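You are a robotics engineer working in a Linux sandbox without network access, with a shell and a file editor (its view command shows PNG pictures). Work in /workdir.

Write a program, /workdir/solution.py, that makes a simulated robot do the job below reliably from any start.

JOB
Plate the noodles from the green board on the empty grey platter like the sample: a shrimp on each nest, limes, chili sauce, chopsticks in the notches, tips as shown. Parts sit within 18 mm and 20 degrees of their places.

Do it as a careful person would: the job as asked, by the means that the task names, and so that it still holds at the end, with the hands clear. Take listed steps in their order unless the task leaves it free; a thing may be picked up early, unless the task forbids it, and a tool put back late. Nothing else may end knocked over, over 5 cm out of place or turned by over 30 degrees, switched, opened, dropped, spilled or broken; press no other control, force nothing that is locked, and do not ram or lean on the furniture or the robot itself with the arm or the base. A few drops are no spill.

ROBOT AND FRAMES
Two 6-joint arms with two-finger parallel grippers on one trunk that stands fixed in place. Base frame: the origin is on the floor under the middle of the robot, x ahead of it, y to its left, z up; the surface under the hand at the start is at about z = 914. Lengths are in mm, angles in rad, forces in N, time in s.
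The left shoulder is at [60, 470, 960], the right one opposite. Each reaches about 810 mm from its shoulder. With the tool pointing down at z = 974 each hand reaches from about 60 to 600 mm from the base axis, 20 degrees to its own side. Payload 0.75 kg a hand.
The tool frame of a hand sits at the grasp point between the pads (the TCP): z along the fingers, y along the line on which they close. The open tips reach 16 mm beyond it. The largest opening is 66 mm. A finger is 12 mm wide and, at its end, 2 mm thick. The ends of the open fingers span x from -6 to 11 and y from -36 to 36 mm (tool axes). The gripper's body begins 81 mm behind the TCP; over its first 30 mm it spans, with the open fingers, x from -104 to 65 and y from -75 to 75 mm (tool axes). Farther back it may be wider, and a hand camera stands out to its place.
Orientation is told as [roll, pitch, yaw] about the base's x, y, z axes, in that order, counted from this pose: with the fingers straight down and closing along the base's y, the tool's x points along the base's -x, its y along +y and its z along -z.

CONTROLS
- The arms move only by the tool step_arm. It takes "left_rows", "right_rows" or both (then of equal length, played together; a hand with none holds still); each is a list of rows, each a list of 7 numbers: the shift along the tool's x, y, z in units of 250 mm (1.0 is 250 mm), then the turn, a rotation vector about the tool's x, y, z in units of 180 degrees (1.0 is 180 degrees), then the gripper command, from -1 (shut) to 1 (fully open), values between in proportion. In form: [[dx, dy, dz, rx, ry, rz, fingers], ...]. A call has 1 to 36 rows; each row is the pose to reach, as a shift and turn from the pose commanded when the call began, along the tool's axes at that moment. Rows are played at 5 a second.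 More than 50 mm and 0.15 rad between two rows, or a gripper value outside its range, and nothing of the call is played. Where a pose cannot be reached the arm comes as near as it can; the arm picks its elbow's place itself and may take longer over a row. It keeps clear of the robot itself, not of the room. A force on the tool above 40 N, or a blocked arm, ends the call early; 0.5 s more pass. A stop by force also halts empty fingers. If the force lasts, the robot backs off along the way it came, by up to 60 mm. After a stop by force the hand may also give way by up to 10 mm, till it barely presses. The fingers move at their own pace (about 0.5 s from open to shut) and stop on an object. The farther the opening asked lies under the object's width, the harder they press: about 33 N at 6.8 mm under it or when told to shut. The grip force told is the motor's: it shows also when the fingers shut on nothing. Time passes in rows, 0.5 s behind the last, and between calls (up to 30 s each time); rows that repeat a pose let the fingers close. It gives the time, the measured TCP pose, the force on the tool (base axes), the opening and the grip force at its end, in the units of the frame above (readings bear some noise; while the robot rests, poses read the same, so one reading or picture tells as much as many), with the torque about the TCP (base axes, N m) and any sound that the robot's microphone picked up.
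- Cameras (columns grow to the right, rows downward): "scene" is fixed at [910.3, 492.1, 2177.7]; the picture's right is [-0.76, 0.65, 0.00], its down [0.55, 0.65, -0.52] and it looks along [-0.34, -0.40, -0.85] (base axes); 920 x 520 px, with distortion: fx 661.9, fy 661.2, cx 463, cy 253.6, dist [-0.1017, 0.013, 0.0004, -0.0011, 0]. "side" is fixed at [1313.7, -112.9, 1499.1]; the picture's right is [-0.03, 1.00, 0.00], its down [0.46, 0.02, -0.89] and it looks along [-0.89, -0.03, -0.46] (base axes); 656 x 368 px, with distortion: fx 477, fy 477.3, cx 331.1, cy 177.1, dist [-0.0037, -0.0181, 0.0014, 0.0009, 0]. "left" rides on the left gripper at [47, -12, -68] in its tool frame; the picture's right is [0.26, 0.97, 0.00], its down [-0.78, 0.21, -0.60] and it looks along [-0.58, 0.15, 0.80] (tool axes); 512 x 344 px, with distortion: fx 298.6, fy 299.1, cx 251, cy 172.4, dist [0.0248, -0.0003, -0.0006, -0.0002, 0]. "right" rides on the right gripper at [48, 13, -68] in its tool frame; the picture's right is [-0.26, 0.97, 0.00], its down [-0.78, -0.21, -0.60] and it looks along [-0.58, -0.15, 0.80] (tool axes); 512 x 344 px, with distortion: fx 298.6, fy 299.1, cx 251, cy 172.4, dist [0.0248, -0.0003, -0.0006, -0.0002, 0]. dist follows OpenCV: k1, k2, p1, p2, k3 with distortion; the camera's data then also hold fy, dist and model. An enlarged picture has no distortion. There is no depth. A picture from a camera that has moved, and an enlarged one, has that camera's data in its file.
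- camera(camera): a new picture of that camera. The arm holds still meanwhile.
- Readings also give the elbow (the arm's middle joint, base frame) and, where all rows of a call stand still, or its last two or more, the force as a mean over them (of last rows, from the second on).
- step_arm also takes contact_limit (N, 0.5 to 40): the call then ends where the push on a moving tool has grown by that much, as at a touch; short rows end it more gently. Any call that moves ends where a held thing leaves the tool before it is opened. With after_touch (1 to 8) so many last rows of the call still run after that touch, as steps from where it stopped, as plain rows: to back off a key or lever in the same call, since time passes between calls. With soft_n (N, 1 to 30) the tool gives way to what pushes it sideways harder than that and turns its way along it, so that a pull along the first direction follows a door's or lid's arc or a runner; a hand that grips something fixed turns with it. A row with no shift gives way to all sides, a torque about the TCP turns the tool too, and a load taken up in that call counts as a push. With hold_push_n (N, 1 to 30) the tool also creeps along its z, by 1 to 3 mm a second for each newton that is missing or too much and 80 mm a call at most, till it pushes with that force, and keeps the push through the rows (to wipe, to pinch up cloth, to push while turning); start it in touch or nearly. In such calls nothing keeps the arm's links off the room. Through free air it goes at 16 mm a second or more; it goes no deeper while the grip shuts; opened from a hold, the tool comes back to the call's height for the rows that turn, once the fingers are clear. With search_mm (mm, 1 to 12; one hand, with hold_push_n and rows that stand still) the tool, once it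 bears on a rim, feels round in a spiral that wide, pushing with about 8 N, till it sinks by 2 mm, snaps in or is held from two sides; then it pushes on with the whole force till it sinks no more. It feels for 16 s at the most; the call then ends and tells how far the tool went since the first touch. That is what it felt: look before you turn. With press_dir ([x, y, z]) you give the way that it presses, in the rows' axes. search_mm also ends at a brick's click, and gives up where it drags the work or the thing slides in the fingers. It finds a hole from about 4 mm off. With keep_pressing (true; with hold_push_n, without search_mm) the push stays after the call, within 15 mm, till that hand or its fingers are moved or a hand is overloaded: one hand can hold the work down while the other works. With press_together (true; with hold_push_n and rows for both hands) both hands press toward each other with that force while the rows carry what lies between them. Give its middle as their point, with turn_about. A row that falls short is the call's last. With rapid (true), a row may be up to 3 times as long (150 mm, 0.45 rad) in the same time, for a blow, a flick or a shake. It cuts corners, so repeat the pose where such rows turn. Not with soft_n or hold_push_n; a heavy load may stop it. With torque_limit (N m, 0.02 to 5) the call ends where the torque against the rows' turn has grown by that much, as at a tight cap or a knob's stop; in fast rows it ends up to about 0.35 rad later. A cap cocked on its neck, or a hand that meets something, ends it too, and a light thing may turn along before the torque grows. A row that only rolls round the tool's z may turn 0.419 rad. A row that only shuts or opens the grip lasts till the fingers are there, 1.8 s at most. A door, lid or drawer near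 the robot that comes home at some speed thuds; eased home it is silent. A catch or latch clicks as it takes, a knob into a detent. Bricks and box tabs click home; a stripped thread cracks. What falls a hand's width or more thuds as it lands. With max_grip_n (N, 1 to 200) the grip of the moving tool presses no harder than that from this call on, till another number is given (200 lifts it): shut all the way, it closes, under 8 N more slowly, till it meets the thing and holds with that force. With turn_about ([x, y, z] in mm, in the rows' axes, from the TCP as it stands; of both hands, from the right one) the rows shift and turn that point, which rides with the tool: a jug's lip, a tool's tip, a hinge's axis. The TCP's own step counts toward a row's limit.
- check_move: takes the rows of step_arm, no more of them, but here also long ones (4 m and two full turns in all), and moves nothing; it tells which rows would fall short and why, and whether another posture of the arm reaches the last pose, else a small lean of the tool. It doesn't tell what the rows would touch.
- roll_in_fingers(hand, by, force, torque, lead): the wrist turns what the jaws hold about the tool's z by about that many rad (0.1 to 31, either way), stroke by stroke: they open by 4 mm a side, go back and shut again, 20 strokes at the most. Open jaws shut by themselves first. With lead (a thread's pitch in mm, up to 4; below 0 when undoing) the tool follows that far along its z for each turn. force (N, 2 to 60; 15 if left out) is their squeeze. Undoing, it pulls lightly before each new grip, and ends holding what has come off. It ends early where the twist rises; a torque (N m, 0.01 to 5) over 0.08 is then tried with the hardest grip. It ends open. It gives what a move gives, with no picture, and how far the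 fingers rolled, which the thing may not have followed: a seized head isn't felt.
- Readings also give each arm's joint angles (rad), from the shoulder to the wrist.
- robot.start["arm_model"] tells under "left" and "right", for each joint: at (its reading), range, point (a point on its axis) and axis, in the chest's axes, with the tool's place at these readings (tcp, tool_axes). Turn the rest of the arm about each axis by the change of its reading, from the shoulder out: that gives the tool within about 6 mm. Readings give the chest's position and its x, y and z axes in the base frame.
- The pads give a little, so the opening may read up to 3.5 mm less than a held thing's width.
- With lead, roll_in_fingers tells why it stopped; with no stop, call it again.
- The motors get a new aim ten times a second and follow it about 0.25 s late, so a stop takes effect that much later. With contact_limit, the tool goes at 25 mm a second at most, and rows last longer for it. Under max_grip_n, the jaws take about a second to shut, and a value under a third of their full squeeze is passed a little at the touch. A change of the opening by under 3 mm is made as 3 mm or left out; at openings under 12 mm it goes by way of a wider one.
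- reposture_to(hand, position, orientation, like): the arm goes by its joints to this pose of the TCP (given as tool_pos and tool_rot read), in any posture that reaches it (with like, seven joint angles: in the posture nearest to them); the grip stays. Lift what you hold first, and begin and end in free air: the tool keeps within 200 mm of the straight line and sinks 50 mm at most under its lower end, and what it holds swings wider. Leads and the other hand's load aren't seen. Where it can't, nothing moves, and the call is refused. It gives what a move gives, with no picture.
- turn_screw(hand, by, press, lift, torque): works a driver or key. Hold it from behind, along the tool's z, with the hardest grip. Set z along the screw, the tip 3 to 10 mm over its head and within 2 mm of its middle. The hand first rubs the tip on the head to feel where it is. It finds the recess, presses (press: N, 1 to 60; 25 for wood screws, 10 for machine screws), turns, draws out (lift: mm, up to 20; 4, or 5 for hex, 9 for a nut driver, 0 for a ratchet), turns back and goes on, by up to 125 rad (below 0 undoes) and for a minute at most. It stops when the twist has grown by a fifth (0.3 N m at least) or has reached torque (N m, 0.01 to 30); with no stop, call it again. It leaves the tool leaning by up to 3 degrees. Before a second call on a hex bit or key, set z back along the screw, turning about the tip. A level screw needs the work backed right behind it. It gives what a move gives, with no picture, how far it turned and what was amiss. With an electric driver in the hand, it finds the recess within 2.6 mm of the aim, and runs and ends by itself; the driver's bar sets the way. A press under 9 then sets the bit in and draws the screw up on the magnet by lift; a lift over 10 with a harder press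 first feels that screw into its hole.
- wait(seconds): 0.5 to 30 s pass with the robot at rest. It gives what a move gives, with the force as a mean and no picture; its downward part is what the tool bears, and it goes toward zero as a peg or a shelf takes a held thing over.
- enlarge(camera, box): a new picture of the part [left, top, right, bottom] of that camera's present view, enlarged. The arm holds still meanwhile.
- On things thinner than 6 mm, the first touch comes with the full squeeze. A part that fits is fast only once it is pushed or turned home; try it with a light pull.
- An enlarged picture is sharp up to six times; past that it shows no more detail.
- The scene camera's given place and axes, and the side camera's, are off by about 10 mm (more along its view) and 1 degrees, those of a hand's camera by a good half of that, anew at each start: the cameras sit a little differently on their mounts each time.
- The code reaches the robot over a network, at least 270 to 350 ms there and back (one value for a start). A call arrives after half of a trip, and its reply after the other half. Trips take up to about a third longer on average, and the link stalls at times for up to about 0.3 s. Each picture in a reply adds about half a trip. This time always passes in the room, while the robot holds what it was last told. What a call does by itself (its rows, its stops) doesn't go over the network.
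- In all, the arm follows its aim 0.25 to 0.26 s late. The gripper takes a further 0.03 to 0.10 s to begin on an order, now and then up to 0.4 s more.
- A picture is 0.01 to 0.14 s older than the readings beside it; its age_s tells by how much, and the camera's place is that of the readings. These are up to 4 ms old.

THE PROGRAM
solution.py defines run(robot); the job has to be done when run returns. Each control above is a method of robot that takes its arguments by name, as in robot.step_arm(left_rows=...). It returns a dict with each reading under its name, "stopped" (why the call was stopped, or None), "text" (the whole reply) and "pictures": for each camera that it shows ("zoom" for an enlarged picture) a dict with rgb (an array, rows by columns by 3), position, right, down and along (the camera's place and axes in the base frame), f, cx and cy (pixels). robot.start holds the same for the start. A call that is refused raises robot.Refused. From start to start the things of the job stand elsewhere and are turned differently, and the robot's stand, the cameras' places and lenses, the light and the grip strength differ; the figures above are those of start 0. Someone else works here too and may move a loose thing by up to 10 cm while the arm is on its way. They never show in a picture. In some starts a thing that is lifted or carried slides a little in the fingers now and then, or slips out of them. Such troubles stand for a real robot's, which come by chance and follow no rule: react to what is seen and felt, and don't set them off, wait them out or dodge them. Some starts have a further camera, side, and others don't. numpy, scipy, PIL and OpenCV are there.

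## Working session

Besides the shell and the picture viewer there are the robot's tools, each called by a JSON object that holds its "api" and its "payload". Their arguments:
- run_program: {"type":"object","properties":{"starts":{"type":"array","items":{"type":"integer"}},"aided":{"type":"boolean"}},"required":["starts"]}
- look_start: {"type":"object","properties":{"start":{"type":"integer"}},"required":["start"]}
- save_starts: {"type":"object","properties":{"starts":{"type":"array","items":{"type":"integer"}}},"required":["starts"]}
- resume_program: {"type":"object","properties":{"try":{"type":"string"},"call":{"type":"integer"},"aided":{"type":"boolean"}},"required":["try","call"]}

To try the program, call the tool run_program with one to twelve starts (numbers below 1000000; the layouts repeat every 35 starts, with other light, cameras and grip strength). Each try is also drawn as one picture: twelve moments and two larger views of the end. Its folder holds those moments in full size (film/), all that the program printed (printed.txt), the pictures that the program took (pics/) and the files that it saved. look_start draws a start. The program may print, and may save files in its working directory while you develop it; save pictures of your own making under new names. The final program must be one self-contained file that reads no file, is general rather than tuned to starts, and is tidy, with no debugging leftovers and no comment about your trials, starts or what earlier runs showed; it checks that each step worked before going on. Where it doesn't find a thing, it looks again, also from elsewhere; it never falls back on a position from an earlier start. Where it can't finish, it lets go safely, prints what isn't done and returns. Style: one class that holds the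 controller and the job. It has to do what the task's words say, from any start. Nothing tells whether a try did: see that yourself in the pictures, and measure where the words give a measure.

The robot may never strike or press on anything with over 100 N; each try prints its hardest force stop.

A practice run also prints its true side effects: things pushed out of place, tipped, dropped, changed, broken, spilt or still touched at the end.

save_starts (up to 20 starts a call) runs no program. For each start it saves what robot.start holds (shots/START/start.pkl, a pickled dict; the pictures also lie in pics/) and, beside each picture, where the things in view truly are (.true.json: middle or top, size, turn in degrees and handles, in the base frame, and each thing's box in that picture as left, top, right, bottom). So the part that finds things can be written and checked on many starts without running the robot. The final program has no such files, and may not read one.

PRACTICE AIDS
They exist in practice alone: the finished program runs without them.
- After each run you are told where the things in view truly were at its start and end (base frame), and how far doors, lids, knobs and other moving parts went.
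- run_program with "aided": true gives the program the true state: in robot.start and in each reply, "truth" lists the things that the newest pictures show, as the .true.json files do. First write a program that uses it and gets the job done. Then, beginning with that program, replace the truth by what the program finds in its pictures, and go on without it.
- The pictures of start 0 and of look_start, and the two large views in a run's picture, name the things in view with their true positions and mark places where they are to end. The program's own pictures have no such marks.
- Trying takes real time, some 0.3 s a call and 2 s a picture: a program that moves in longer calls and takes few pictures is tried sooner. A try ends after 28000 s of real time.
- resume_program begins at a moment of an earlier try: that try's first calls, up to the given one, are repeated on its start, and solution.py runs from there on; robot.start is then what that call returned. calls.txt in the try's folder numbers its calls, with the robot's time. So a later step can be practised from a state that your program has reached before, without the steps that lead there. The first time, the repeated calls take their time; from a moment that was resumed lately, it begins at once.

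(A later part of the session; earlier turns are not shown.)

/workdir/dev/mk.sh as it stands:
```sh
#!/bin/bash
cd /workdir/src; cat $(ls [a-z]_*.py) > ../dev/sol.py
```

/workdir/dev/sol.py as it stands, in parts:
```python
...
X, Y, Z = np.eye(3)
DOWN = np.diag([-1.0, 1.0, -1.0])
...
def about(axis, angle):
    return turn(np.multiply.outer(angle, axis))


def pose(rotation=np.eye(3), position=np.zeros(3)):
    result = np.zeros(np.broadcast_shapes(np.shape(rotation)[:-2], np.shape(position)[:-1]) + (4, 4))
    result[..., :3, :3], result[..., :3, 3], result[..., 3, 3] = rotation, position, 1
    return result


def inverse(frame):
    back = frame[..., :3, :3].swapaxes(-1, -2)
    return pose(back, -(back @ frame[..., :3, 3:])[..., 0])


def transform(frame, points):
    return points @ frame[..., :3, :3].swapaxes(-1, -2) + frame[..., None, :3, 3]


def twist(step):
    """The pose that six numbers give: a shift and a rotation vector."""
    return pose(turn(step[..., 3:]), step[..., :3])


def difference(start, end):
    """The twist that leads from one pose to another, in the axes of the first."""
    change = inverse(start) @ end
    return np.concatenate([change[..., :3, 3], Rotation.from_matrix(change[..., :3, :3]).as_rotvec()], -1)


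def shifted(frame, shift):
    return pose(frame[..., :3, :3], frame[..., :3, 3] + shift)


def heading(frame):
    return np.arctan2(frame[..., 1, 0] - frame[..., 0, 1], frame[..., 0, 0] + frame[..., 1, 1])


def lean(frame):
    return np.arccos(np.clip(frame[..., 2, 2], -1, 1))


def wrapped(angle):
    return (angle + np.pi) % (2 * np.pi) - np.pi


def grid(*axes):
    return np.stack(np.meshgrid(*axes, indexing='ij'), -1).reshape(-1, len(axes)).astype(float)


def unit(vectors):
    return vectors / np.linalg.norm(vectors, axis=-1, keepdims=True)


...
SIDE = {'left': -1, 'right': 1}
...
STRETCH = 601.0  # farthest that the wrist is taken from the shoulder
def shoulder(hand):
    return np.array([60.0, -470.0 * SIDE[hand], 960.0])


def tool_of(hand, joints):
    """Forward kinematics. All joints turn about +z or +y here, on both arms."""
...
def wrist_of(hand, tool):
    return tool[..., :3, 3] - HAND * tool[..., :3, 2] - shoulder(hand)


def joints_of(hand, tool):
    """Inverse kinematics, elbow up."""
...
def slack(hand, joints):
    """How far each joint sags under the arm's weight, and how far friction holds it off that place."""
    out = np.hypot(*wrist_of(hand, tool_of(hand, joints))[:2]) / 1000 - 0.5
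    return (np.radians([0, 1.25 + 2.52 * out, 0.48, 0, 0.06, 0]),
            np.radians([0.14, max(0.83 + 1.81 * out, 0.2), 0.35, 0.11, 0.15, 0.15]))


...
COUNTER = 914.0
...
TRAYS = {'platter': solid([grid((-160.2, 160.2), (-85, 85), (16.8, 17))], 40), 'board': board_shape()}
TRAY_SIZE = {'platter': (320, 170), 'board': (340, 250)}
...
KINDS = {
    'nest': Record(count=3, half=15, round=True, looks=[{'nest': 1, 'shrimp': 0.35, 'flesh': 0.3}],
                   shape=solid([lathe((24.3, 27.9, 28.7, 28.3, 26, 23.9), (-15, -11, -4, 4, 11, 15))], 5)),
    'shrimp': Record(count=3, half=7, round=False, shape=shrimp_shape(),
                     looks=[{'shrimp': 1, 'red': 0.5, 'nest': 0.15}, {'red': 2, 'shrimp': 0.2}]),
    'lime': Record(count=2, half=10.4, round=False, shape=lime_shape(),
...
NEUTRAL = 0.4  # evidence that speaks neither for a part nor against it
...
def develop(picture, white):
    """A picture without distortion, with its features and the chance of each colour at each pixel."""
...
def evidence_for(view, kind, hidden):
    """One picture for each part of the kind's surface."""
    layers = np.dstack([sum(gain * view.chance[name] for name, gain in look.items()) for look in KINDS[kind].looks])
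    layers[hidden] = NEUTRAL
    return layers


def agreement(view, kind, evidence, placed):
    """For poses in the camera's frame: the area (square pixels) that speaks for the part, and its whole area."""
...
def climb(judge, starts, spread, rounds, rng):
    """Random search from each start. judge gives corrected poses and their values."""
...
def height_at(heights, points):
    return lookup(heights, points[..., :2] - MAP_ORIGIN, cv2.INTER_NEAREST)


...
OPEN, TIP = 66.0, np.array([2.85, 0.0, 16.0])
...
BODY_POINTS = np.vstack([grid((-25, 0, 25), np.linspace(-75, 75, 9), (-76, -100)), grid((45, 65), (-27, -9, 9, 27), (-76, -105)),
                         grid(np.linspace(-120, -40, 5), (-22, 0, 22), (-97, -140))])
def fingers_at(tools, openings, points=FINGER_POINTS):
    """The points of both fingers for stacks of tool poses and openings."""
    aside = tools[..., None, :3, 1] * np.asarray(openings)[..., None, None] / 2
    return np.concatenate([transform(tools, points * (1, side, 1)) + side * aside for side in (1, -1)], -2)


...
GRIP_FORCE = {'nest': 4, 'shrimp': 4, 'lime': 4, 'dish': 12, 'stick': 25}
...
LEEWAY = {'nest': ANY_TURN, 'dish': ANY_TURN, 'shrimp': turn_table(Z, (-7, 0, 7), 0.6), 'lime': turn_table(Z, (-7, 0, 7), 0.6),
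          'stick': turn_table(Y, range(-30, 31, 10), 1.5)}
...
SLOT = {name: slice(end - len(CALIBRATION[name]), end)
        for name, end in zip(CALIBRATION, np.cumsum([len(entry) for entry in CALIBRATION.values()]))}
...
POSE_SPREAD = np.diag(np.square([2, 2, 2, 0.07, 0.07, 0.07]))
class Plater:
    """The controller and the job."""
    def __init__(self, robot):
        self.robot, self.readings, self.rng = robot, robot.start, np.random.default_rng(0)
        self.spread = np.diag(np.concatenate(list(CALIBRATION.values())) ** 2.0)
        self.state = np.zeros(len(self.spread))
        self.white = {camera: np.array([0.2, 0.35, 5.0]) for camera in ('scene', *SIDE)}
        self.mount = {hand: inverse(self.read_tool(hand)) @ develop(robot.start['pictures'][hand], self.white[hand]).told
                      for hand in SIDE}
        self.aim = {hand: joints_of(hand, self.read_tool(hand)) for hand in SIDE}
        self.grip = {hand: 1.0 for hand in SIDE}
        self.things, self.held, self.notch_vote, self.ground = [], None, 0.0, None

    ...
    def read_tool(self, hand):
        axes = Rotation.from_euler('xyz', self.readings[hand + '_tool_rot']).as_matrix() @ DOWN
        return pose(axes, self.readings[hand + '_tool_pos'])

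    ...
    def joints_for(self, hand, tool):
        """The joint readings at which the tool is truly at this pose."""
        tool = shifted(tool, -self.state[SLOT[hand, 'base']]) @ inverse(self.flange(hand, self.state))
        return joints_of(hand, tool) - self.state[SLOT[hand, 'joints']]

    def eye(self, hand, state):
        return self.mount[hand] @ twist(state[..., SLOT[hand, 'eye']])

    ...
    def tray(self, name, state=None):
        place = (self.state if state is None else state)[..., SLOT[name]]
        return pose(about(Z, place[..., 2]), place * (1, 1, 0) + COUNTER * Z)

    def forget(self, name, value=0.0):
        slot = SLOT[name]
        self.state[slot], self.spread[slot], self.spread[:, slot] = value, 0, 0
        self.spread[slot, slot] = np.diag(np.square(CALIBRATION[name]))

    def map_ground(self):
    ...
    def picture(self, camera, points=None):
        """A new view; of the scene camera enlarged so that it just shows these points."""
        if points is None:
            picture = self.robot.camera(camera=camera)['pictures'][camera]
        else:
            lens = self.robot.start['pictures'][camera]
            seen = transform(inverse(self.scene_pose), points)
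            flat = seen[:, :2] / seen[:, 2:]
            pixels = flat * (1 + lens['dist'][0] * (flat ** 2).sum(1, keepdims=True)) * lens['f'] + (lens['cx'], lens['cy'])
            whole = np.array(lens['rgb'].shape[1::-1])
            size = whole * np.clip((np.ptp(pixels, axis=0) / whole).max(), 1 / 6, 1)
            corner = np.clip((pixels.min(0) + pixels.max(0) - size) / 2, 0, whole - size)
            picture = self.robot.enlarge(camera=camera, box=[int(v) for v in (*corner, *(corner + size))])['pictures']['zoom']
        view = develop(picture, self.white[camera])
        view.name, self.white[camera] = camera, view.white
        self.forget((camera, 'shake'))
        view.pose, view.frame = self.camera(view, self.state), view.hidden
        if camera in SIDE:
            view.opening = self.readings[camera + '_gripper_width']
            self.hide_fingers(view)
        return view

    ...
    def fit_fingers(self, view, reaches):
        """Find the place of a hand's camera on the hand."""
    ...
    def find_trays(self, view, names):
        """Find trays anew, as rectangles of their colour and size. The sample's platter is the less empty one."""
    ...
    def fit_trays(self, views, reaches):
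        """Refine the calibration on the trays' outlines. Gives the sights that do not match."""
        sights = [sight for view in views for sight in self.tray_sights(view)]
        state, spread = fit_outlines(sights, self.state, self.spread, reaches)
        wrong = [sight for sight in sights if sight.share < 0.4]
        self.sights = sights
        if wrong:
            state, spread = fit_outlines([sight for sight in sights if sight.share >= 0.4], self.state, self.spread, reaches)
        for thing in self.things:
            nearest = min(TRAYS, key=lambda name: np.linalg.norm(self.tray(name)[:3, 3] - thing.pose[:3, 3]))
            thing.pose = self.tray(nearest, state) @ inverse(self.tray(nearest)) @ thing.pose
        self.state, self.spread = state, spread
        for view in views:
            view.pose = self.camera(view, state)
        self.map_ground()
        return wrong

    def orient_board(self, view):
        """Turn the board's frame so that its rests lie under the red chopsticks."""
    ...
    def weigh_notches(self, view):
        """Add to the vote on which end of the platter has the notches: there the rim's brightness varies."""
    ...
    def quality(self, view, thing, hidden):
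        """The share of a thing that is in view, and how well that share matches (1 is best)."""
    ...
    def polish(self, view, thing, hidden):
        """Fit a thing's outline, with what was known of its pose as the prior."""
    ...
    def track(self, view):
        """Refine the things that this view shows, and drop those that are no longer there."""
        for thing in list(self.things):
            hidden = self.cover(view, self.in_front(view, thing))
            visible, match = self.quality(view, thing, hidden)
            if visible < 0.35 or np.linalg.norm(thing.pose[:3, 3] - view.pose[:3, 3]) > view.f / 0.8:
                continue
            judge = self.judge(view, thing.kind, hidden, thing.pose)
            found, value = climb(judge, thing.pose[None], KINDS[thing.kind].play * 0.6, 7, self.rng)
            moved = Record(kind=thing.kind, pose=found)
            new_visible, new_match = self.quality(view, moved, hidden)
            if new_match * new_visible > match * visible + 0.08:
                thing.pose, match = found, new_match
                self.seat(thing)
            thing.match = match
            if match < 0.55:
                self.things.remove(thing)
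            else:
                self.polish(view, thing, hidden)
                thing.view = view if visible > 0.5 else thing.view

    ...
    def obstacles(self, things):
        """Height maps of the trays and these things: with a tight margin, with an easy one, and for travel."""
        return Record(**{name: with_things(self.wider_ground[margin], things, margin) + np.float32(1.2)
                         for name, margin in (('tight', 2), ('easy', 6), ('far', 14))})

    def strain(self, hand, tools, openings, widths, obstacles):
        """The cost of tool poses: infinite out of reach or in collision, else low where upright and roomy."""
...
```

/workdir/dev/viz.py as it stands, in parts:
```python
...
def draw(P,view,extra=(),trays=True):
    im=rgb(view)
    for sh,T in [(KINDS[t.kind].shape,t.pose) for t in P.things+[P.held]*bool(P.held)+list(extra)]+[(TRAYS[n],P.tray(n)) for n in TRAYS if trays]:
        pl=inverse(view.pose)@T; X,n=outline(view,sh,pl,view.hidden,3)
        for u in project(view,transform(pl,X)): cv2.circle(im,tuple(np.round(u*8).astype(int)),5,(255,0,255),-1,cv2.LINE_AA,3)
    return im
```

```bash
cd /workdir && cat > src/d_move.py <<'E'

    # -------------------------------------------------------------------------------------- moving

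    def within_reach(self, hand, tools):
        """The poses, drawn toward the shoulder as far as the arm's length asks."""
        wrist = wrist_of(hand, tools) - self.state[SLOT[hand, 'base']]
        room = np.sqrt(STRETCH ** 2 - wrist[..., 2:] ** 2) / np.linalg.norm(wrist[..., :2], axis=-1, keepdims=True)
        return shifted(tools, np.minimum(room - 1, 0) * wrist * (1, 1, 0))

    def play(self, hand, aims, **limits):
        """Command these joint angles, one in each row. Gives whether all were played."""
        for first in range(0, len(aims), 36):
            steps = difference(tool_of(hand, self.aim[hand]), tool_of(hand, np.array(aims[first:first + 36])))
            rows = np.c_[steps / np.repeat((250, np.pi), 3), np.full(len(steps), self.grip[hand])]
            self.readings = self.robot.step_arm(**{hand + '_rows': rows.tolist()}, **limits)
            self.aim[hand] = aims[first + len(steps) - 1]
            if self.readings['stopped']:
                self.aim[hand], self.unsure[hand] = joints_of(hand, self.read_tool(hand)), 2
                return False
        return True

    def move(self, hand, waypoints, pace, **limits):
        """Lead the tool on straight lines through true poses, at a pace in mm a row. Gives whether it was not stopped.

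        Each joint's aim is set ahead by its sag and its friction. What is left of an error corrects the next aims.
        """
        path, aims = [], [self.aim[hand]]
        for start, end in zip([self.tool(hand), *waypoints], waypoints):
            step = difference(start, end)
            count = int(max(np.linalg.norm(step[:3]) / pace, np.linalg.norm(step[3:]) / min(pace / 200, 0.13))) + 1
            path.extend(start @ twist(np.outer(np.arange(1, count + 1) / count, step)))
        joints = joints_of(hand, self.read_tool(hand))
        lead = self.aim[hand] + slack(hand, joints)[0] - joints
        for wanted in self.joints_for(hand, self.within_reach(hand, np.array(path))):
            sag, band = slack(hand, wanted)
            moving = np.abs(wanted - joints) > 4e-4
            lead = np.where(moving, np.sign(wanted - joints) * band, np.clip(lead, -band, band))
            joints = np.where(moving, wanted, joints)
            step = difference(tool_of(hand, aims[-1]), tool_of(hand, joints - sag + lead))
            count = int(max(np.linalg.norm(step[:3]) / 46, np.linalg.norm(step[3:]) / 0.14)) + 1
            aims.extend(np.linspace(aims[-1], joints - sag + lead, count + 1)[1:])
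        if not self.play(hand, aims[1:], **limits):
            return False
        error = joints_of(hand, self.read_tool(hand)) - joints
        self.aim[hand] = self.aim[hand] + (error if self.unsure[hand] else np.clip(0.5 * error, -0.003, 0.003))
        self.unsure[hand] = max(self.unsure[hand] - 1, 0)
        return True

    def settle(self, hand, target, tolerance):
        """Correct the tool's place until it is this close to the target."""
        for attempt in range(3):
            if np.linalg.norm(self.tool(hand)[:3, 3] - self.within_reach(hand, target)[:3, 3]) < tolerance:
                return True
            if attempt == 2 or not self.move(hand, [target], 6):
                return False

    def set_fingers(self, hand, opening, **limits):
        self.grip[hand] = 2 * opening / OPEN - 1
        self.play(hand, [self.aim[hand]] * 2, **limits)
        return self.readings[hand + '_gripper_width']

    def headroom(self, hand, tools, heights):
        """How far the hand and its load are above the height map at these poses."""
        opening = max(self.readings[hand + '_gripper_width'], (self.grip[hand] + 1) * OPEN / 2)
        points = [fingers_at(tools, opening), transform(tools, BODY_POINTS)]
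        if self.held:
            points.append(transform(tools @ self.held.in_hand, KINDS[self.held.kind].shape.skin))
        points = np.concatenate(points, -2)
        return (points[..., 2] - height_at(heights, points)).min(-1)

    def travel(self, hand, target, pace=36):
        """Rise as far as things on the way ask, swing over by the joints and come down on the target."""
        start = self.tool(hand)
        ends = joints_of(hand, np.array([start, self.within_reach(hand, target)]))
        swing = np.linalg.norm(target[:3, 3] - start[:3, 3]) / pace + np.abs(ends[1] - ends[0]).max() / 0.2
        arc = tool_of(hand, np.linspace(*ends, int(swing) + 2))
        needed = arc[:, 2, 3] + 10 - self.headroom(hand, arc, self.obstacles(self.things).far)
        arc[:, 2, 3] = max(start[2, 3], target[2, 3], needed.max())
        easy_start = shifted(start, min(8, arc[0, 2, 3] - start[2, 3]) * Z)
        easy_end = shifted(target, min(10, arc[0, 2, 3] - target[2, 3]) * Z)
        return self.move(hand, [easy_start, *arc, easy_end, target], pace)

    def park(self, hand):
        """Take an empty hand out of the scene camera's view and out of the other arm's way."""
        target = pose(about(Z, -0.9 * SIDE[hand]) @ DOWN, (250, -700 * SIDE[hand], 1140))
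        for attempt in range(3):
            if np.linalg.norm(self.tool(hand)[:3, 3] - target[:3, 3]) > 40:
                self.travel(hand, target, 42)
E
cat > src/e_job.py <<'E'

    # -------------------------------------------------------------------------------------- looking

    def zoom_on(self, name, margin):
        """An enlarged view of a tray, the things nearest to it and a margin."""
        corners = transform(self.tray(name), grid(*np.outer(TRAY_SIZE[name], (-0.5, 0.5)), (20,)))
        points = np.vstack([corners, *(thing.pose[:3, 3] for thing in self.things if self.nearest_tray(thing) == name)])
        return self.picture('scene', (points[:, None] + margin * np.array([X, -X, Y, -Y])).reshape(-1, 3))

    def view_pose(self, hand, spot, roll, tilt):
        """A pose from which the hand's camera sees a spot on the counter."""
        bearing = np.arctan2(*(spot[:2] - shoulder(hand)[:2])[::-1])
        axes = about(Z, bearing) @ about(Y, -tilt) @ DOWN @ about(Z, roll)
        sight = axes @ unit(np.array([-0.4, 0, 1]))
        return self.within_reach(hand, pose(axes, np.append(spot[:2], COUNTER) + 150 * sight / sight[2]))

    def calibrate(self):
        """Find the trays, and fit the cameras and the arms to their outlines in views from all sides."""
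        self.grip = dict.fromkeys(SIDE, 1.0)
        for hand in SIDE:
            self.park(hand)
            if not any(self.fit_fingers(self.picture(hand), (14, 10, 8, 6, 4, 2, 1, 0.7)) for attempt in range(3)):
                return False
        if not self.find_trays(self.picture('scene'), TRAYS):
            return False
        views = [self.zoom_on(name, 70) for name in TRAYS]
        for hand, name in (('left', 'board'), ('right', 'platter')):
            for roll, tilt, along in ((-2.3, 0.5, 90), (-1.4, 0, -90), (-0.5, 0.3, 60), (0.4, 0, -60), (1.3, 0.5, 90),
                                      (2.2, 0.1, -90), (0.8, 0.6, None)):
                spot = (transform(self.tray(name), along * X[None])[0] if along else
                        (self.tray('board')[:3, 3] + self.tray('platter')[:3, 3]) / 2)
                self.travel(hand, self.view_pose(hand, spot, roll * SIDE[hand], tilt), 42)
                views.append(self.picture(hand))
            self.park(hand)
        wrong = self.fit_trays(views, (25, 25, 20, 15, 12, 10, 8, 6, 5, 4, 3, 3, 2, 2, 1.5))
        self.spread *= 6
        self.orient_board(views[1])
        self.weigh_notches(views[0])
        return len(wrong) < 6 and not any(sight.view.name == 'scene' for sight in wrong)

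    def missing(self):
        known = [thing.kind for thing in self.things + [self.held] * bool(self.held)]
        return [name for name, kind in KINDS.items() if known.count(name) < kind.count]

    def survey(self):
        """Bring all knowledge up to date from the scene camera, with both arms out of its way."""
        for hand in SIDE:
            self.park(hand)
        for margin in (50, 140):
            for name in TRAYS:
                self.observe(self.zoom_on(name, margin))
            if not self.missing():
                return

    def look(self, hand):
        view = self.picture(hand)
        if self.held:
            self.check_held(view)
        self.observe(view)
        return view

    def check_held(self, view):
        """Measure how the part sits between the fingers."""
        thing, tool = self.held, view.pose @ inverse(self.eye(view.name, self.state))
        expected, back = tool @ thing.in_hand, inverse(view.pose)
        evidence = evidence_for(view, thing.kind, view.hidden)
        area = agreement(view, thing.kind, evidence, back @ expected)[1] * (1 - NEUTRAL)

        def judge(poses):
            change = difference(thing.in_hand, inverse(tool) @ poses)
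            doubt = 0.006 * np.linalg.norm(change * (1, 1, 1, 20, 20, 20), axis=-1)
            return poses, agreement(view, thing.kind, evidence, back @ poses)[0] / area - doubt
        play = KINDS[thing.kind].play + (0, 0, 5, 0, 0, 0)
        thing.pose, thing.spread = climb(judge, expected[None], 0.6 * play, 10, self.rng)[0], POSE_SPREAD
        self.polish(view, thing, view.hidden)
        thing.match = self.quality(view, thing, view.hidden)[1]
        thing.in_hand = inverse(tool) @ thing.pose

    # -------------------------------------------------------------------------------------- the job

    def pick(self, move):
        """Take a thing, after a look from just above it. Gives whether it is in the hand."""
        hand, thing, grip = move.hand, move.thing, self.choose_grip(move)
        for attempt in range(4):
            before = grip
            self.grip[hand] = 2 * grip.opening / OPEN - 1
            self.travel(hand, grip.tool @ pose(position=-48 * Z))
            self.look(hand)
            if not any(other is thing for other in self.things):
                return False
            grip = self.choose_grip(move, before.tool)
            if grip is None:
                return False
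            change = difference(before.tool, grip.tool)
            if np.linalg.norm(change[:3]) < 8 and np.linalg.norm(change[3:]) < 0.25 and grip.opening < before.opening + 2:
                break
        else:
            return False
        above = grip.tool @ pose(position=-36 * Z)
        if self.move(hand, [above], 8) and self.move(hand, [grip.tool], 6) and self.settle(hand, grip.tool, 1.2):
            width = self.set_fingers(hand, 0, max_grip_n=GRIP_FORCE[thing.kind])
            if abs(width - grip.width + 1) < 0.1 * grip.width + 4:
                self.things = [other for other in self.things if other is not thing]
                self.held, thing.in_hand = thing, inverse(self.tool(hand)) @ thing.pose
                return True
            self.set_fingers(hand, grip.opening)
        self.move(hand, [self.tool(hand) @ pose(position=-45 * Z)], 10)
        return False

    def put_pose(self, hand, goals):
        """The best tool pose that sets the held part down on one of these goals, or None."""
        thing, width = self.held, self.readings[hand + '_gripper_width']
        turns, drops = LEEWAY[thing.kind], np.array([0, 1, 2, 3.5, 5])
        tools = shifted((goals[:, None] @ turns.poses @ inverse(thing.in_hand))[..., None, :, :], np.outer(drops, Z))
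        costs = self.strain(hand, tools, min(width + 12, OPEN), width, self.obstacles(self.things))
        costs = costs + turns.costs[:, None] + 0.7 * drops
        return tools.reshape(-1, 4, 4)[costs.argmin()] if np.isfinite(costs).any() else None

    def put(self, move):
        """Carry the held part to its goal, check its seat in the fingers there, and set it down."""
        hand, thing = move.hand, self.held
        origin, tool = self.tool(hand), self.put_pose(hand, move.goal[None])
        for attempt in range(3):
            tool = origin if tool is None else tool
            if not self.travel(hand, shifted(tool, 14 * Z), 24):
                break
            self.look(hand)
            before, tool = tool, self.put_pose(hand, move.goal[None])
            if tool is not None and np.linalg.norm(difference(before, tool) * (1, 1, 1, 40, 40, 40)) < 14:
                break
        if self.readings[hand + '_gripper_width'] > 3:
            tool = origin if tool is None else tool
            if self.move(hand, [shifted(tool, 7 * Z)], 6) and self.settle(hand, shifted(tool, 7 * Z), 1.0):
                self.move(hand, [shifted(tool, -0.7 * Z)], 3)
            thing.pose, thing.spread = self.tool(hand) @ thing.in_hand, POSE_SPREAD
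            self.things.append(thing)
        self.held = None
        self.set_fingers(hand, min(self.readings[hand + '_gripper_width'] + 12, OPEN))
        self.move(hand, [self.tool(hand) @ pose(position=-12 * Z), self.tool(hand) @ pose(position=-50 * Z)], 10)
        self.look(hand)

    def work(self):
        """Gives the places that are still empty at the end."""
        self.map_ground()
        if not any(self.calibrate() for attempt in range(2)):
            return self.places()
        if self.notch_vote < 0:
            self.state[SLOT['platter']][2] += np.pi
            self.map_ground()
        for attempt in range(45):
            self.survey()
            places = self.places()
            move = self.next_move(places)
            if move is None:
                break
            if self.pick(move):
                self.put(move)
            else:
                move.thing.failures += 1
        return [place for place in places if not place.thing]


def run(robot):
    empty = Plater(robot).work()
    print('Not done: ' + ', '.join(place.kind for place in empty) if empty else 'All parts are plated.')
E
python - <<'E'
p='/workdir/src/b_see.py'; s=open(p).read()
s=s.replace("        self.grip = {hand: 1.0 for hand in SIDE}\n","        self.grip, self.unsure = dict.fromkeys(SIDE, 1.0), dict.fromkeys(SIDE, 2)\n")
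s=s.replace("            seen = transform(inverse(self.scene_pose), points)","            seen = transform(inverse(self.scene_mount @ twist(self.state[SLOT['scene']])), points)")
s=s.replace("        self.aim = {hand","        self.scene_mount = develop(robot.start['pictures']['scene'], self.white['scene']).told\n        self.aim = {hand")
s=s.replace("""            nearest = min(TRAYS, key=lambda name: np.linalg.norm(self.tray(name)[:3, 3] - thing.pose[:3, 3]))
""","""            nearest = self.nearest_tray(thing)
""")
s=s.replace("    def forget(self","""    def nearest_tray(self, thing):
        return min(TRAYS, key=lambda name: (np.abs((inverse(self.tray(name)) @ thing.pose)[:2, 3]) - np.array(TRAY_SIZE[name]) / 2).max())

    def forget(self""")
s=s.replace("self.things.remove(thing)","self.things = [other for other in self.things if other is not thing]")
open(p,'w').write(s)
E
dev/mk.sh
cat > dev/harness.py <<'E'
"""development wrapper: logs everything, the controller itself never sees the truth"""
import pickle,time,traceback,sys
from sol import *
import sol,viz
np.set_printoptions(linewidth=220,suppress=True,precision=1)
NAME={'noodle nest':'nest','jumbo shrimp':'shrimp','lime wedge':'lime','chili sauce dish':'dish','red chopstick':'stick'}
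class Log:
    def __init__(s,robot):
        s.r=robot; s.start=robot.start; s.Refused=robot.Refused; s.n=0; s.truth=robot.start.get('truth'); s.f=open('log.pkl','wb'); pickle.dump(('start',{},robot.start),s.f); s.t0=time.time()
    def __getattr__(s,name):
        def f(**k):
            r=getattr(s.r,name)(**k); s.n+=1; q=dict(r); q['pictures']={}
            for c,p in r.get('pictures',{}).items():
                q['pictures'][c]=dict(p,rgb=cv2.imencode('.png',p['rgb'])[1]); s.truth=r.get('truth')
            pickle.dump((name,k,q),s.f); s.f.flush(); return r
        return f
OUT=None
def say(*a):
    global OUT
    OUT=OUT or open('dbg.txt','w'); print(*a,file=OUT,flush=True)
class Dbg(Plater):
    def tag(s): return f"[{s.robot.n} {s.readings['t']:.0f}s]"
    def move(s,hand,w,pace,**k):
        ok=super().move(hand,w,pace,**k); T=s.within_reach(hand,w[-1]); M=s.tool(hand)
        say(s.tag(),'   move',hand[0],pace,'to',T[:3,3],'err',M[:3,3]-T[:3,3],f'{np.degrees(np.linalg.norm(difference(T,M)[3:])):.1f}','F',s.readings[hand+'_contact_force'],'w',s.readings[hand+'_gripper_width'],s.readings[hand+'_finger_force'],s.readings['stopped'] or '',s.readings.get('sound') or s.readings.get('sounds') or ''); return ok
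    def set_fingers(s,hand,o,**k):
        w=super().set_fingers(hand,o,**k); say(s.tag(),'   fingers',round(o,1),'->',w,s.readings[hand+'_finger_force'],s.readings['stopped'] or ''); return w
    def cmp(s,t):
        T=[x for x in s.robot.truth or [] if NAME.get(x['name'])==t.kind]
        if not T: return ''
        G=s.gauge(); p=transform(G,t.pose[None,:3,3])[0]; x=min(T,key=lambda x:np.linalg.norm(p-x['centre']))
        return f"err {p-x['centre']} yaw {0 if KINDS[t.kind].round else np.degrees(wrapped(np.arctan2(t.pose[1,0],t.pose[0,0])+heading(G)-np.radians(x['yaw']))):.0f} tilt {np.degrees(lean(t.pose)):.0f}/{x['tilt']}"
    def gauge(s):
        s.tt=getattr(s,'tt',{})
        for x in (s.robot.start.get('truth') or [])*(not s.tt)+(s.robot.truth or []): s.tt[x['name']]=np.array(x['centre'],float)
        try: A=np.array([s.tt['oblong platter'],s.tt['garnish board']])[:,:2]
        except KeyError: return np.eye(4)
        B=np.array([s.tray('platter')[:2,3],s.tray('board')[:2,3]]); a=np.arctan2(*(A[1]-A[0])[::-1])-np.arctan2(*(B[1]-B[0])[::-1]); R=about(Z,a)
        return pose(R,np.append(A.mean(0),0)-R@np.append(B.mean(0),0))
    def observe(s,view,*a):
        old={id(t):(t,t.pose.copy()) for t in s.things}; w=super().observe(view,*a); o=[]
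        for t in s.things:
            if id(t) not in old: o.append(f'\n        NEW {t.kind} {t.pose[:3,3]} m{t.match:.2f} e{t.edge:.2f} {s.cmp(t)}')
            else:
                d=difference(old.pop(id(t))[1],t.pose); d[5]*=not KINDS[t.kind].round
                if np.linalg.norm(d[:3])>2.5 or np.linalg.norm(d[3:])>.15 or t is getattr(s,'focus',None) and view.name!='scene': o.append(f'\n        upd {t.kind} {t.pose[:3,3]} by {np.linalg.norm(d[:3]):.1f}/{np.degrees(np.linalg.norm(d[3:])):.0f} m{t.match:.2f} e{t.edge:.2f} {s.cmp(t)}')
        for t,p in old.values(): o.append(f'\n        LOST {t.kind} {p[:3,3]} m{t.match:.2f}')
        say(s.tag(),'  see',view.name,' '.join(f'{x.name[0]}{x.share*10:.0f}' for x in s.sights if x.share==x.share),'WRONG'*len(w),*o)
        cv2.imwrite(f'v{s.robot.n:03d}.jpg',viz.draw(s,view),[1,85]); return w
    def check_held(s,view):
        old=s.held.in_hand; super().check_held(view); d=difference(old,s.held.in_hand); say(s.tag(),'  held',s.held.kind,'shift(tool)',s.held.in_hand[:3,3]-old[:3,3],'turn',np.degrees(old[:3,:3]@d[3:]),f'm{s.held.match:.2f} e{s.held.edge:.2f}',s.cmp(s.held))
    def calibrate(s):
        ok=super().calibrate(); G=s.gauge(); say(s.tag(),'calibrated',ok,'vote',round(s.notch_vote,1),' '.join(f'{x.name[0]}{x.share*10:.0f}' for x in s.sights if x.share==x.share),'gauge',G[:2,3],*[np.degrees(s.state[SLOT[h,'joints']]) for h in SIDE]); return ok
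    def next_move(s,places):
        t0=time.time(); m=super().next_move(places); say(s.tag(),'PLACES',''.join('x' if p.thing else '-' for p in places),'missing',s.missing(),f'real {time.time()-s.robot.t0:.0f}s')
        if m: s.focus=m.thing; say(s.tag(),'MOVE',m.thing.kind,m.hand,'final' if m.final else 'relay',f'cost {m.cost:.1f}',m.thing.pose[:3,3],f'lean {np.degrees(lean(m.thing.pose)):.0f}','->',m.goal[:3,3],s.cmp(m.thing))
        return m
    def choose_grip(s,m,near=None):
        g=super().choose_grip(m,near); say(s.tag(),'  grip',g and f'w{g.width} tilt {180-np.degrees(lean(g.tool)):.0f} at {g.tool[:3,3]}'); return g
    def pick(s,m):
        ok=super().pick(m)
        if not ok: say(s.tag(),'PICK FAILED')
        return ok
def run(robot,cls=Dbg):
    try:
        P=cls(Log(robot)); e=P.work(); print('empty:',[p.kind for p in e or []]); say('END',[p.kind for p in e or []])
    except Exception: say(traceback.format_exc()); print(traceback.format_exc()[-600:])
E
cat > solution.py <<'E'
import sys; sys.path.insert(0,'/workdir/dev')
from harness import run
E
cd dev; python -c "import harness"
```

```text
(no output)
```

{"api": "run_program", "payload": {"starts": [0], "aided": true}}

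```text
start 0: the program ran to its end; ended at 172 s after 59 calls; force stops 0; side effects: sd nest0 is still touched; sd nest0 does not stay where it was left; picture: runs/009_start0/film.png
truly, at the start (base frame, mm): oblong platter middle [468.0, -164.0, 923.0], turned -11.0 degrees; noodle nest middle [518.0, 300.0, 939.0], turned -86.0 degrees; noodle nest middle [525.0, 213.0, 939.0], turned -86.0 degrees; noodle nest middle [486.0, 90.0, 939.0], turned -163.0 degrees; jumbo shrimp middle [396.0, 380.0, 921.0], turned 164.0 degrees; jumbo shrimp middle [303.0, 92.0, 921.0], turned -119.0 degrees; jumbo shrimp middle [440.0, 256.0, 931.0], turned 55.0 degrees; lime wedge middle [562.0, 35.0, 934.0], turned -87.0 degrees; lime wedge middle [497.0, 376.0, 930.0], turned -40.0 degrees; chili sauce dish middle [406.0, 20.0, 935.0], turned 81.0 degrees; red chopstick middle [391.0, 220.0, 942.0], turned -176.0 degrees; red chopstick middle [355.0, 218.0, 942.0], turned -176.0 degrees; garnish board middle [449.0, 190.0, 926.0], turned -86.0 degrees
truly, at the end (base frame, mm): oblong platter middle [468.0, -164.0, 923.0], turned -11.0 degrees; noodle nest middle [300.0, -3.0, 945.0], turned -97.0 degrees; noodle nest middle [525.0, 213.0, 939.0], turned -86.0 degrees; noodle nest middle [486.0, 90.0, 939.0], turned -163.0 degrees; jumbo shrimp middle [396.0, 380.0, 921.0], turned 164.0 degrees; jumbo shrimp middle [303.0, 92.0, 921.0], turned -119.0 degrees; jumbo shrimp middle [440.0, 256.0, 931.0], turned 55.0 degrees; lime wedge middle [562.0, 35.0, 934.0], turned -87.0 degrees; lime wedge middle [497.0, 376.0, 930.0], turned -40.0 degrees; chili sauce dish middle [406.0, 20.0, 935.0], turned 81.0 degrees; red chopstick middle [391.0,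 220.0, 942.0], turned -176.0 degrees; red chopstick middle [355.0, 218.0, 942.0], turned -176.0 degrees; garnish board middle [449.0, 190.0, 926.0], turned -86.0 degrees; sample dish middle [445.0, -540.0, 966.0], turned -88.0 degrees
^^^^^^^^^^^^^^^^^^^^^^^^^^^^^^^^^^^^^^
  File "/workdir/dev/sol.py", line 1186, in judge
    change = difference(thing.in_hand, inverse(tool) @ poses)
  File "/workdir/dev/sol.py", line 56, in difference
    return np.concatenate([change[..., :3, 3], Rotation.from_matrix(change[..., :3, :3]).as_rotvec()], -1)
                                               ~~~~~~~~~~~~~~~~~~~~^^^^^^^^^^^^^^^^^^^^^
  File "scipy/spatial/transform/_rotation.pyx", line 1128, in scipy.spatial.transform._rotation.Rotation.from_matrix
ValueError: Expected `matrix` to have shape (3, 3) or (N, 3, 3), got (1, 40, 3, 3)
```

```bash
cd /workdir; cut -c1-200 runs/009_start0/dbg.txt | head -70
```

```text
[1 7s]    move l 42 to [ 250.  700. 1140.] err [-1.9  1.2 -2.6] 1.4 F [2.1, 3.3, 2.5] w 66.1 0.0  
[3 14s]    move r 42 to [ 250. -700. 1140.] err [-1.2 -1.3 -1.7] 1.2 F [3.3, -3.2, 1.8] w 66.1 0.1  
[9 30s]    move l 42 to [ 455.8  165.5 1064. ] err [-1.2 -0.1 -0.8] 0.6 F [5.5, -2.8, 1.2] w 66.1 0.1  
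[11 35s]    move l 42 to [ 456.   345.2 1064. ] err [ 2.1  0.1 -2.7] 0.5 F [-4.1, 0.3, -2.1] w 66.1 0.0  
[13 39s]    move l 42 to [ 387.7  235.6 1064. ] err [ 0.4  0.9 -1.2] 0.3 F [4.5, -1.9, 2.4] w 66.1 0.1  
[15 44s]    move l 42 to [ 382.1  264.  1064. ] err [ 0.3  0.3 -0.3] 0.4 F [-3.7, 2.1, -3.0] w 66.1 0.0  
[17 48s]    move l 42 to [ 328.7  127.1 1064. ] err [ 1.6 -0.5  0.6] 0.3 F [2.7, -4.1, 1.5] w 66.1 0.0  
[19 53s]    move l 42 to [ 436.8  236.  1064. ] err [ 0.8 -0.6 -0.9] 0.4 F [0.8, -0.7, 1.5] w 66.1 0.0  
[21 60s]    move l 42 to [ 287.8  110.5 1064. ] err [ 0.1 -0.7  0.1] 0.2 F [1.7, -3.2, 0.5] w 66.1 0.0  
[23 67s]    move l 42 to [ 250.  700. 1140.] err [-0.6 -1.6  0.3] 0.4 F [2.0, 3.3, 1.7] w 66.1 0.1  
[25 80s]    move r 42 to [ 540.6 -236.2 1064. ] err [ 0.4  0.2 -1. ] 0.5 F [6.2, 2.9, 2.3] w 66.1 0.1  
[27 84s]    move r 42 to [ 408.7 -191.1 1064. ] err [0.8 2.2 0.2] 0.4 F [-3.5, -3.4, -0.8] w 66.1 0.1  
[29 89s]    move r 42 to [ 444.9 -261.8 1064. ] err [-0.8 -0.1  1.4] 0.3 F [5.0, 2.9, 1.7] w 66.1 0.0  
[31 93s]    move r 42 to [ 346.2 -169.6 1064. ] err [ 0.3  0.3 -1.6] 0.3 F [-0.4, -1.0, -0.1] w 66.1 0.1  
[33 98s]    move r 42 to [ 424.1 -172.2 1064. ] err [-0.6  0.5  1.5] 0.2 F [3.7, 3.4, 2.2] w 66.1 0.1  
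[35 102s]    move r 42 to [ 352.3  -95.6 1064. ] err [-0.7 -0.4  1.2] 0.1 F [4.1, 4.2, 2.2] w 66.1 0.1  
[37 107s]    move r 42 to [ 291.5  -80.1 1064. ] err [ 0.9  0.  -1.5] 0.4 F [1.6, 3.0, 1.6] w 66.1 0.0  
[39 114s]    move r 42 to [ 250. -700. 1140.] err [ 1.6 -0.   1.1] 0.6 F [2.8, -3.1, 3.1] w 66.1 0.0  
[39 114s] calibrated True vote 2.9 p10 b8 p10 b9 p9 b8 b7 p9 b6 b6 p7 b7 b9 p9 b7 p9 b7 p10 b8 p7 b7 p10 b4 p10 p10 p10 b5 gauge [-1.2  1. ] [ 0.2 -0.1 -0.2 -0.2 -0.1 -0.2] [-0.1 -0.1 -0.   0.1 -0.4  
[40 114s]   see scene p9 b8  
        NEW dish [406.7  20.8 934.9] m0.90 e0.91 err [-0.2  0.4 -0.1] yaw 0 tilt 1/0
[41 114s]   see scene p9 b9  
        NEW nest [525.8 214.4 939. ] m0.97 e1.00 err [0.6 0.5 0. ] yaw 0 tilt 0/0 
        NEW nest [487.5  91.5 939. ] m0.94 e1.00 err [0.8 0.7 0. ] yaw 0 tilt 0/0 
        NEW nest [518.7 302.7 939. ] m0.96 e0.98 err [0.9 1.7 0. ] yaw 0 tilt 0/0 
        NEW shrimp [305.7  93.7 921.3] m1.03 e0.77 err [2.1 1.7 0.3] yaw 4 tilt 8/0 
        NEW shrimp [396.5 380.3 920. ] m1.00 e0.78 err [ 1.1 -0.1 -1. ] yaw 2 tilt 5/0 
        NEW shrimp [439.9 258.6 932. ] m1.02 e0.94 err [-0.  2.  1.] yaw -1 tilt 12/0 
        NEW lime [497.  377.7 930.5] m0.89 e0.98 err [0.5 0.8 0.5] yaw 1 tilt 25/23 
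        NEW lime [563.   36.8 934.5] m0.89 e0.95 err [0.2 0.7 0.5] yaw 1 tilt 1/0 
        NEW stick [391.5 221.9 941.9] m0.94 e1.00 err [ 0.4  1.5 -0.1] yaw 1 tilt 1/0 
        NEW stick [355.5 218.9 941.9] m0.92 e1.00 err [ 0.4  0.7 -0.1] yaw 1 tilt 1/0
[41 114s] PLACES ----------- missing [] real 109s
[41 114s] MOVE nest left relay cost 2.7 [525.8 214.4 939. ] lean 0 -> [300.   0. 929.] err [0.6 0.5 0. ] yaw 0 tilt 0/0
[41 114s]   grip w57.0 tilt 0 at [528.3 213.2 946. ]
[42 132s]    move l 36 to [528.4 213.3 994. ] err [-0.5 -1.   0.1] 0.2 F [9.3, -5.0, 2.5] w 66.1 0.0  
[43 132s]   see left b10  
        upd nest [525.4 215.2 938.8] by 0.9/0 m0.92 e1.00 err [ 0.3  1.3 -0.2] yaw 0 tilt 0/0
[43 132s]   grip w57.0 tilt 0 at [528.  214.  945.8]
[44 134s]    move l 8 to [528.1 214.2 981.8] err [0.6 1.1 0.8] 0.4 F [9.7, -5.1, 1.4] w 66.1 0.2  
[45 136s]    move l 6 to [528.  214.  945.8] err [1.2 1.1 0.2] 0.3 F [1.4, -0.8, 2.1] w 66.1 0.0  
[46 137s]    move l 6 to [528.  214.  945.8] err [ 0.4  1.7 -1.2] 0.1 F [-3.0, 2.5, 0.4] w 66.1 0.1  
[47 138s]    move l 6 to [528.  214.  945.8] err [-0.1  0.5 -1.3] 0.2 F [-5.2, 2.6, -1.6] w 66.1 0.1  
[48 140s]    move l 10 to [528.1 214.7 989.5] err [-0.5 -1.3  0. ] 0.3 F [-8.0, 3.9, -2.7] w 66.1 0.0  
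[48 140s] PICK FAILED
[49 147s]    move l 42 to [ 250.  700. 1140.] err [ 1.1 -0.5  3.2] 0.3 F [2.6, 3.4, 3.6] w 66.1 0.1  
[50 147s]   see scene p10 b10 
[51 147s]   see scene p9 b10 
[51 147s] PLACES ----------- missing [] real 133s
[51 147s] MOVE nest left relay cost 2.7 [518.3 303.  939. ] lean 1 -> [300.   0. 929.] err [0.6 2.1 0. ] yaw 0 tilt 1/0
[51 147s]   grip w57.0 tilt 1 at [521.  301.8 946. ]
[52 158s]    move l 36 to [521.5 301.6 994. ] err [-2.3 -1.1  2.3] 0.2 F [6.6, -3.4, 2.0] w 66.1 0.1  
[53 158s]   see left b10  
        upd nest [518.2 302.4 938.7] by 0.7/0 m0.91 e1.00 err [ 0.6  1.5 -0.3] yaw 0 tilt 0/0
[53 158s]   grip w57.0 tilt 0 at [520.8 301.2 945.7]
[54 160s]    move l 8 to [520.9 301.1 981.7] err [1.7 1.  1.9] 0.1 F [1.3, -1.2, 2.8] w 66.1 0.0  
[55 162s]    move l 6 to [520.8 301.2 945.7] err [ 1.1 -0.5  2.1] 0.3 F [2.0, -0.3, 1.5] w 66.1 0.0  
[56 163s]    move l 6 to [520.8 301.2 945.7] err [ 0.5 -0.2  0.6] 0.2 F [0.9, -1.6, 2.1] w 66.1 0.0  
[57 166s]    fingers 0 -> 53.6 4.7 
[58 172s]    move l 24 to [302.2  -2.  948.6] err [ 0.5 -1.7  1.7] 0.2 F [0.5, -1.4, 1.8] w 53.6 3.9  
Traceback (most recent call last):
  File "/workdir/dev/harness.py", line 66, in run
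    P=cls(Log(robot)); e=P.work(); print('empty:',[p.kind for p in e or []]); say('END',[p.kind for p in e or []])
                         ~~~~~~^^
  File "/workdir/dev/sol.py", line 1273, in work
    self.put(move)
    ~~~~~~~~^^^^^^
  File "/workdir/dev/sol.py", line 1243, in put
    self.look(hand)
    ~~~~~~~~~^^^^^^
```

```bash
cd /workdir && python - <<'E'
p='/workdir/src/a_base.py'; s=open(p).read()
s=s.replace("    return np.concatenate([change[..., :3, 3], Rotation.from_matrix(change[..., :3, :3]).as_rotvec()], -1)","""    vectors = Rotation.from_matrix(change[..., :3, :3].reshape(-1, 3, 3)).as_rotvec()
    return np.concatenate([change[..., :3, 3], vectors.reshape(*change.shape[:-2], 3)], -1)""")
open(p,'w').write(s)
p='/workdir/src/d_move.py'; s=open(p).read()
a=s.index("    def settle("); b=s.index("    def set_fingers(")
s=s[:a]+'''    def settle(self, hand, target, pace, tolerance):
        """Go to the target and correct what is left of an error. Gives whether the tool got there."""
        for attempt in range(3):
            if not self.move(hand, [target], pace):
                return False
            error = np.linalg.norm(self.tool(hand)[:3, 3] - self.within_reach(hand, target)[:3, 3])
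            if error < tolerance:
                break
        return error < 3.5

'''+s[b:]
open(p,'w').write(s)
p='/workdir/src/e_job.py'; s=open(p).read()
s=s.replace("self.move(hand, [grip.tool], 6) and self.settle(hand, grip.tool, 1.2):","self.settle(hand, grip.tool, 6, 1.5):")
s=s.replace("if self.move(hand, [shifted(tool, 7 * Z)], 6) and self.settle(hand, shifted(tool, 7 * Z), 1.0):","if self.settle(hand, shifted(tool, 7 * Z), 6, 1.5):")
open(p,'w').write(s)
p='/workdir/dev/harness.py'; s=open(p).read()
s=s.replace("        ok=super().move(hand,w,pace,**k); T","        q0=joints_of(hand,s.read_tool(hand)); a0=s.aim[hand]; s.played=[]; ok=super().move(hand,w,pace,**k); pickle.dump(dict(hand=hand,q0=q0,a0=a0,aims=np.array(s.played),a1=s.aim[hand],q1=joints_of(hand,s.read_tool(hand)),ok=ok,pace=pace,held=s.held and s.held.kind,n=s.robot.n),s.mv); s.mv.flush(); T")
s=s.replace("    def tag(s):","    mv=None\n    def play(s,hand,aims,**k):\n        s.mv=s.mv or open('moves.pkl','wb'); s.played=aims; return super().play(hand,aims,**k)\n    def tag(s):")
open(p,'w').write(s)
E
dev/mk.sh
```

```text
(no output)
```

{"api": "run_program", "payload": {"starts": [0,7], "aided": true}}

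```text
start 0: the program ran to its end; ended at 416 s after 163 calls; force stops 0; side effects: none; picture: runs/010_start0/film.png
truly, at the start (base frame, mm): oblong platter middle [468.0, -164.0, 923.0], turned -11.0 degrees; noodle nest middle [518.0, 300.0, 939.0], turned -86.0 degrees; noodle nest middle [525.0, 213.0, 939.0], turned -86.0 degrees; noodle nest middle [486.0, 90.0, 939.0], turned -163.0 degrees; jumbo shrimp middle [396.0, 380.0, 921.0], turned 164.0 degrees; jumbo shrimp middle [303.0, 92.0, 921.0], turned -119.0 degrees; jumbo shrimp middle [440.0, 256.0, 931.0], turned 55.0 degrees; lime wedge middle [562.0, 35.0, 934.0], turned -87.0 degrees; lime wedge middle [497.0, 376.0, 930.0], turned -40.0 degrees; chili sauce dish middle [406.0, 20.0, 935.0], turned 81.0 degrees; red chopstick middle [391.0, 220.0, 942.0], turned -176.0 degrees; red chopstick middle [355.0, 218.0, 942.0], turned -176.0 degrees; garnish board middle [449.0, 190.0, 926.0], turned -86.0 degrees
truly, at the end (base frame, mm): oblong platter middle [468.0, -164.0, 923.0], turned -11.0 degrees; noodle nest middle [433.0, -121.0, 935.0], turned -136.0 degrees; noodle nest middle [505.0, -135.0, 935.0], turned -115.0 degrees; noodle nest middle [361.0, -105.0, 935.0], turned -177.0 degrees; jumbo shrimp middle [396.0, 380.0, 921.0], turned 164.0 degrees; jumbo shrimp middle [303.0, 92.0, 921.0], turned -119.0 degrees; jumbo shrimp middle [446.0, 254.0, 931.0], turned 54.0 degrees; lime wedge middle [564.0, 31.0, 934.0], turned -87.0 degrees; lime wedge middle [500.0, 377.0, 929.0], turned -32.0 degrees; chili sauce dish middle [408.0, 18.0, 935.0], turned 80.0 degrees; red chopstick middle [396.0, 219.0, 942.0], turned -176.0 degrees; red chopstick middle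 [360.0, 216.0, 942.0], turned -176.0 degrees; garnish board middle [453.0, 187.0, 926.0], turned -86.0 degrees; sample dish middle [445.0, -540.0, 966.0], turned -88.0 degrees
^^^^^^^^^^^^^^
  File "/workdir/dev/sol.py", line 1044, in play
    self.readings = self.robot.step_arm(**{hand + '_rows': rows.tolist()}, **limits)
                    ~~~~~~~~~~~~~~~~~~~^^^^^^^^^^^^^^^^^^^^^^^^^^^^^^^^^^^^^^^^^^^^^
  File "/workdir/dev/harness.py", line 12, in f
    r=getattr(s.r,name)(**k); s.n+=1; q=dict(r); q['pictures']={}
    return self._answer()
           ~~~~~~~~~~~~^^
Refused: row 5 steps farther than a row can; nothing moved

start 7: the program ran to its end; ended at 1235 s after 458 calls; force stops 1, the hardest at 54 N; side effects: none; picture: runs/010_start7/film.png
truly, at the start (base frame, mm): oblong platter middle [456.0, -43.0, 923.0], turned -7.0 degrees; noodle nest middle [553.0, 465.0, 939.0], turned -97.0 degrees; noodle nest middle [521.0, 375.0, 939.0], turned -121.0 degrees; noodle nest middle [585.0, 278.0, 937.0], turned 114.0 degrees; jumbo shrimp middle [322.0, 425.0, 921.0], turned -113.0 degrees; jumbo shrimp middle [293.0, 238.0, 921.0], turned -96.0 degrees; jumbo shrimp middle [317.0, 342.0, 927.0], turned -36.0 degrees; lime wedge middle [545.0, 201.0, 934.0], turned -130.0 degrees; lime wedge middle [466.0, 314.0, 934.0], turned -9.0 degrees; chili sauce dish middle [419.0, 197.0, 933.0], turned 52.0 degrees; red chopstick middle [413.0, 411.0, 942.0], turned 173.0 degrees; red chopstick middle [377.0, 415.0, 942.0], turned 173.0 degrees; garnish board middle [464.0, 370.0, 926.0], turned -97.0 degrees; sample dish middle [497.0, -434.0, 966.0], turned -104.0 degrees
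truly, at the end (base frame, mm): oblong platter middle [456.0, -43.0, 923.0], turned -7.0 degrees; noodle nest middle [418.0, -4.0, 935.0], turned -144.0 degrees; noodle nest middle [346.0, 7.0, 935.0], turned -144.0 degrees; noodle nest middle [489.0, -9.0, 935.0], turned 62.0 degrees; jumbo shrimp middle [419.0, -3.0, 957.0], turned 9.0 degrees; jumbo shrimp middle [490.0, -9.0, 957.0], turned 14.0 degrees; jumbo shrimp middle [347.0, 5.0, 957.0], turned 9.0 degrees; lime wedge middle [408.0, -78.0, 930.0], turned -7.0 degrees; lime wedge middle [339.0, -71.0, 930.0], turned -6.0 degrees; chili sauce dish middle [416.0, 210.0, 939.0], turned -5.0 degrees; red chopstick middle [408.0, 428.0, 942.0], turned 171.0 degrees; red chopstick middle [381.0, 432.0, 942.0], turned 172.0 degrees; sample dish middle [497.0, -434.0, 966.0], turned -104.0 degrees
^^^^^^^^^^^^^^
  File "/workdir/dev/sol.py", line 1044, in play
    self.readings = self.robot.step_arm(**{hand + '_rows': rows.tolist()}, **limits)
                    ~~~~~~~~~~~~~~~~~~~^^^^^^^^^^^^^^^^^^^^^^^^^^^^^^^^^^^^^^^^^^^^^
  File "/workdir/dev/harness.py", line 12, in f
    r=getattr(s.r,name)(**k); s.n+=1; q=dict(r); q['pictures']={}
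    return self._answer()
           ~~~~~~~~~~~~^^
Refused: row 1 steps farther than a row can; nothing moved
```

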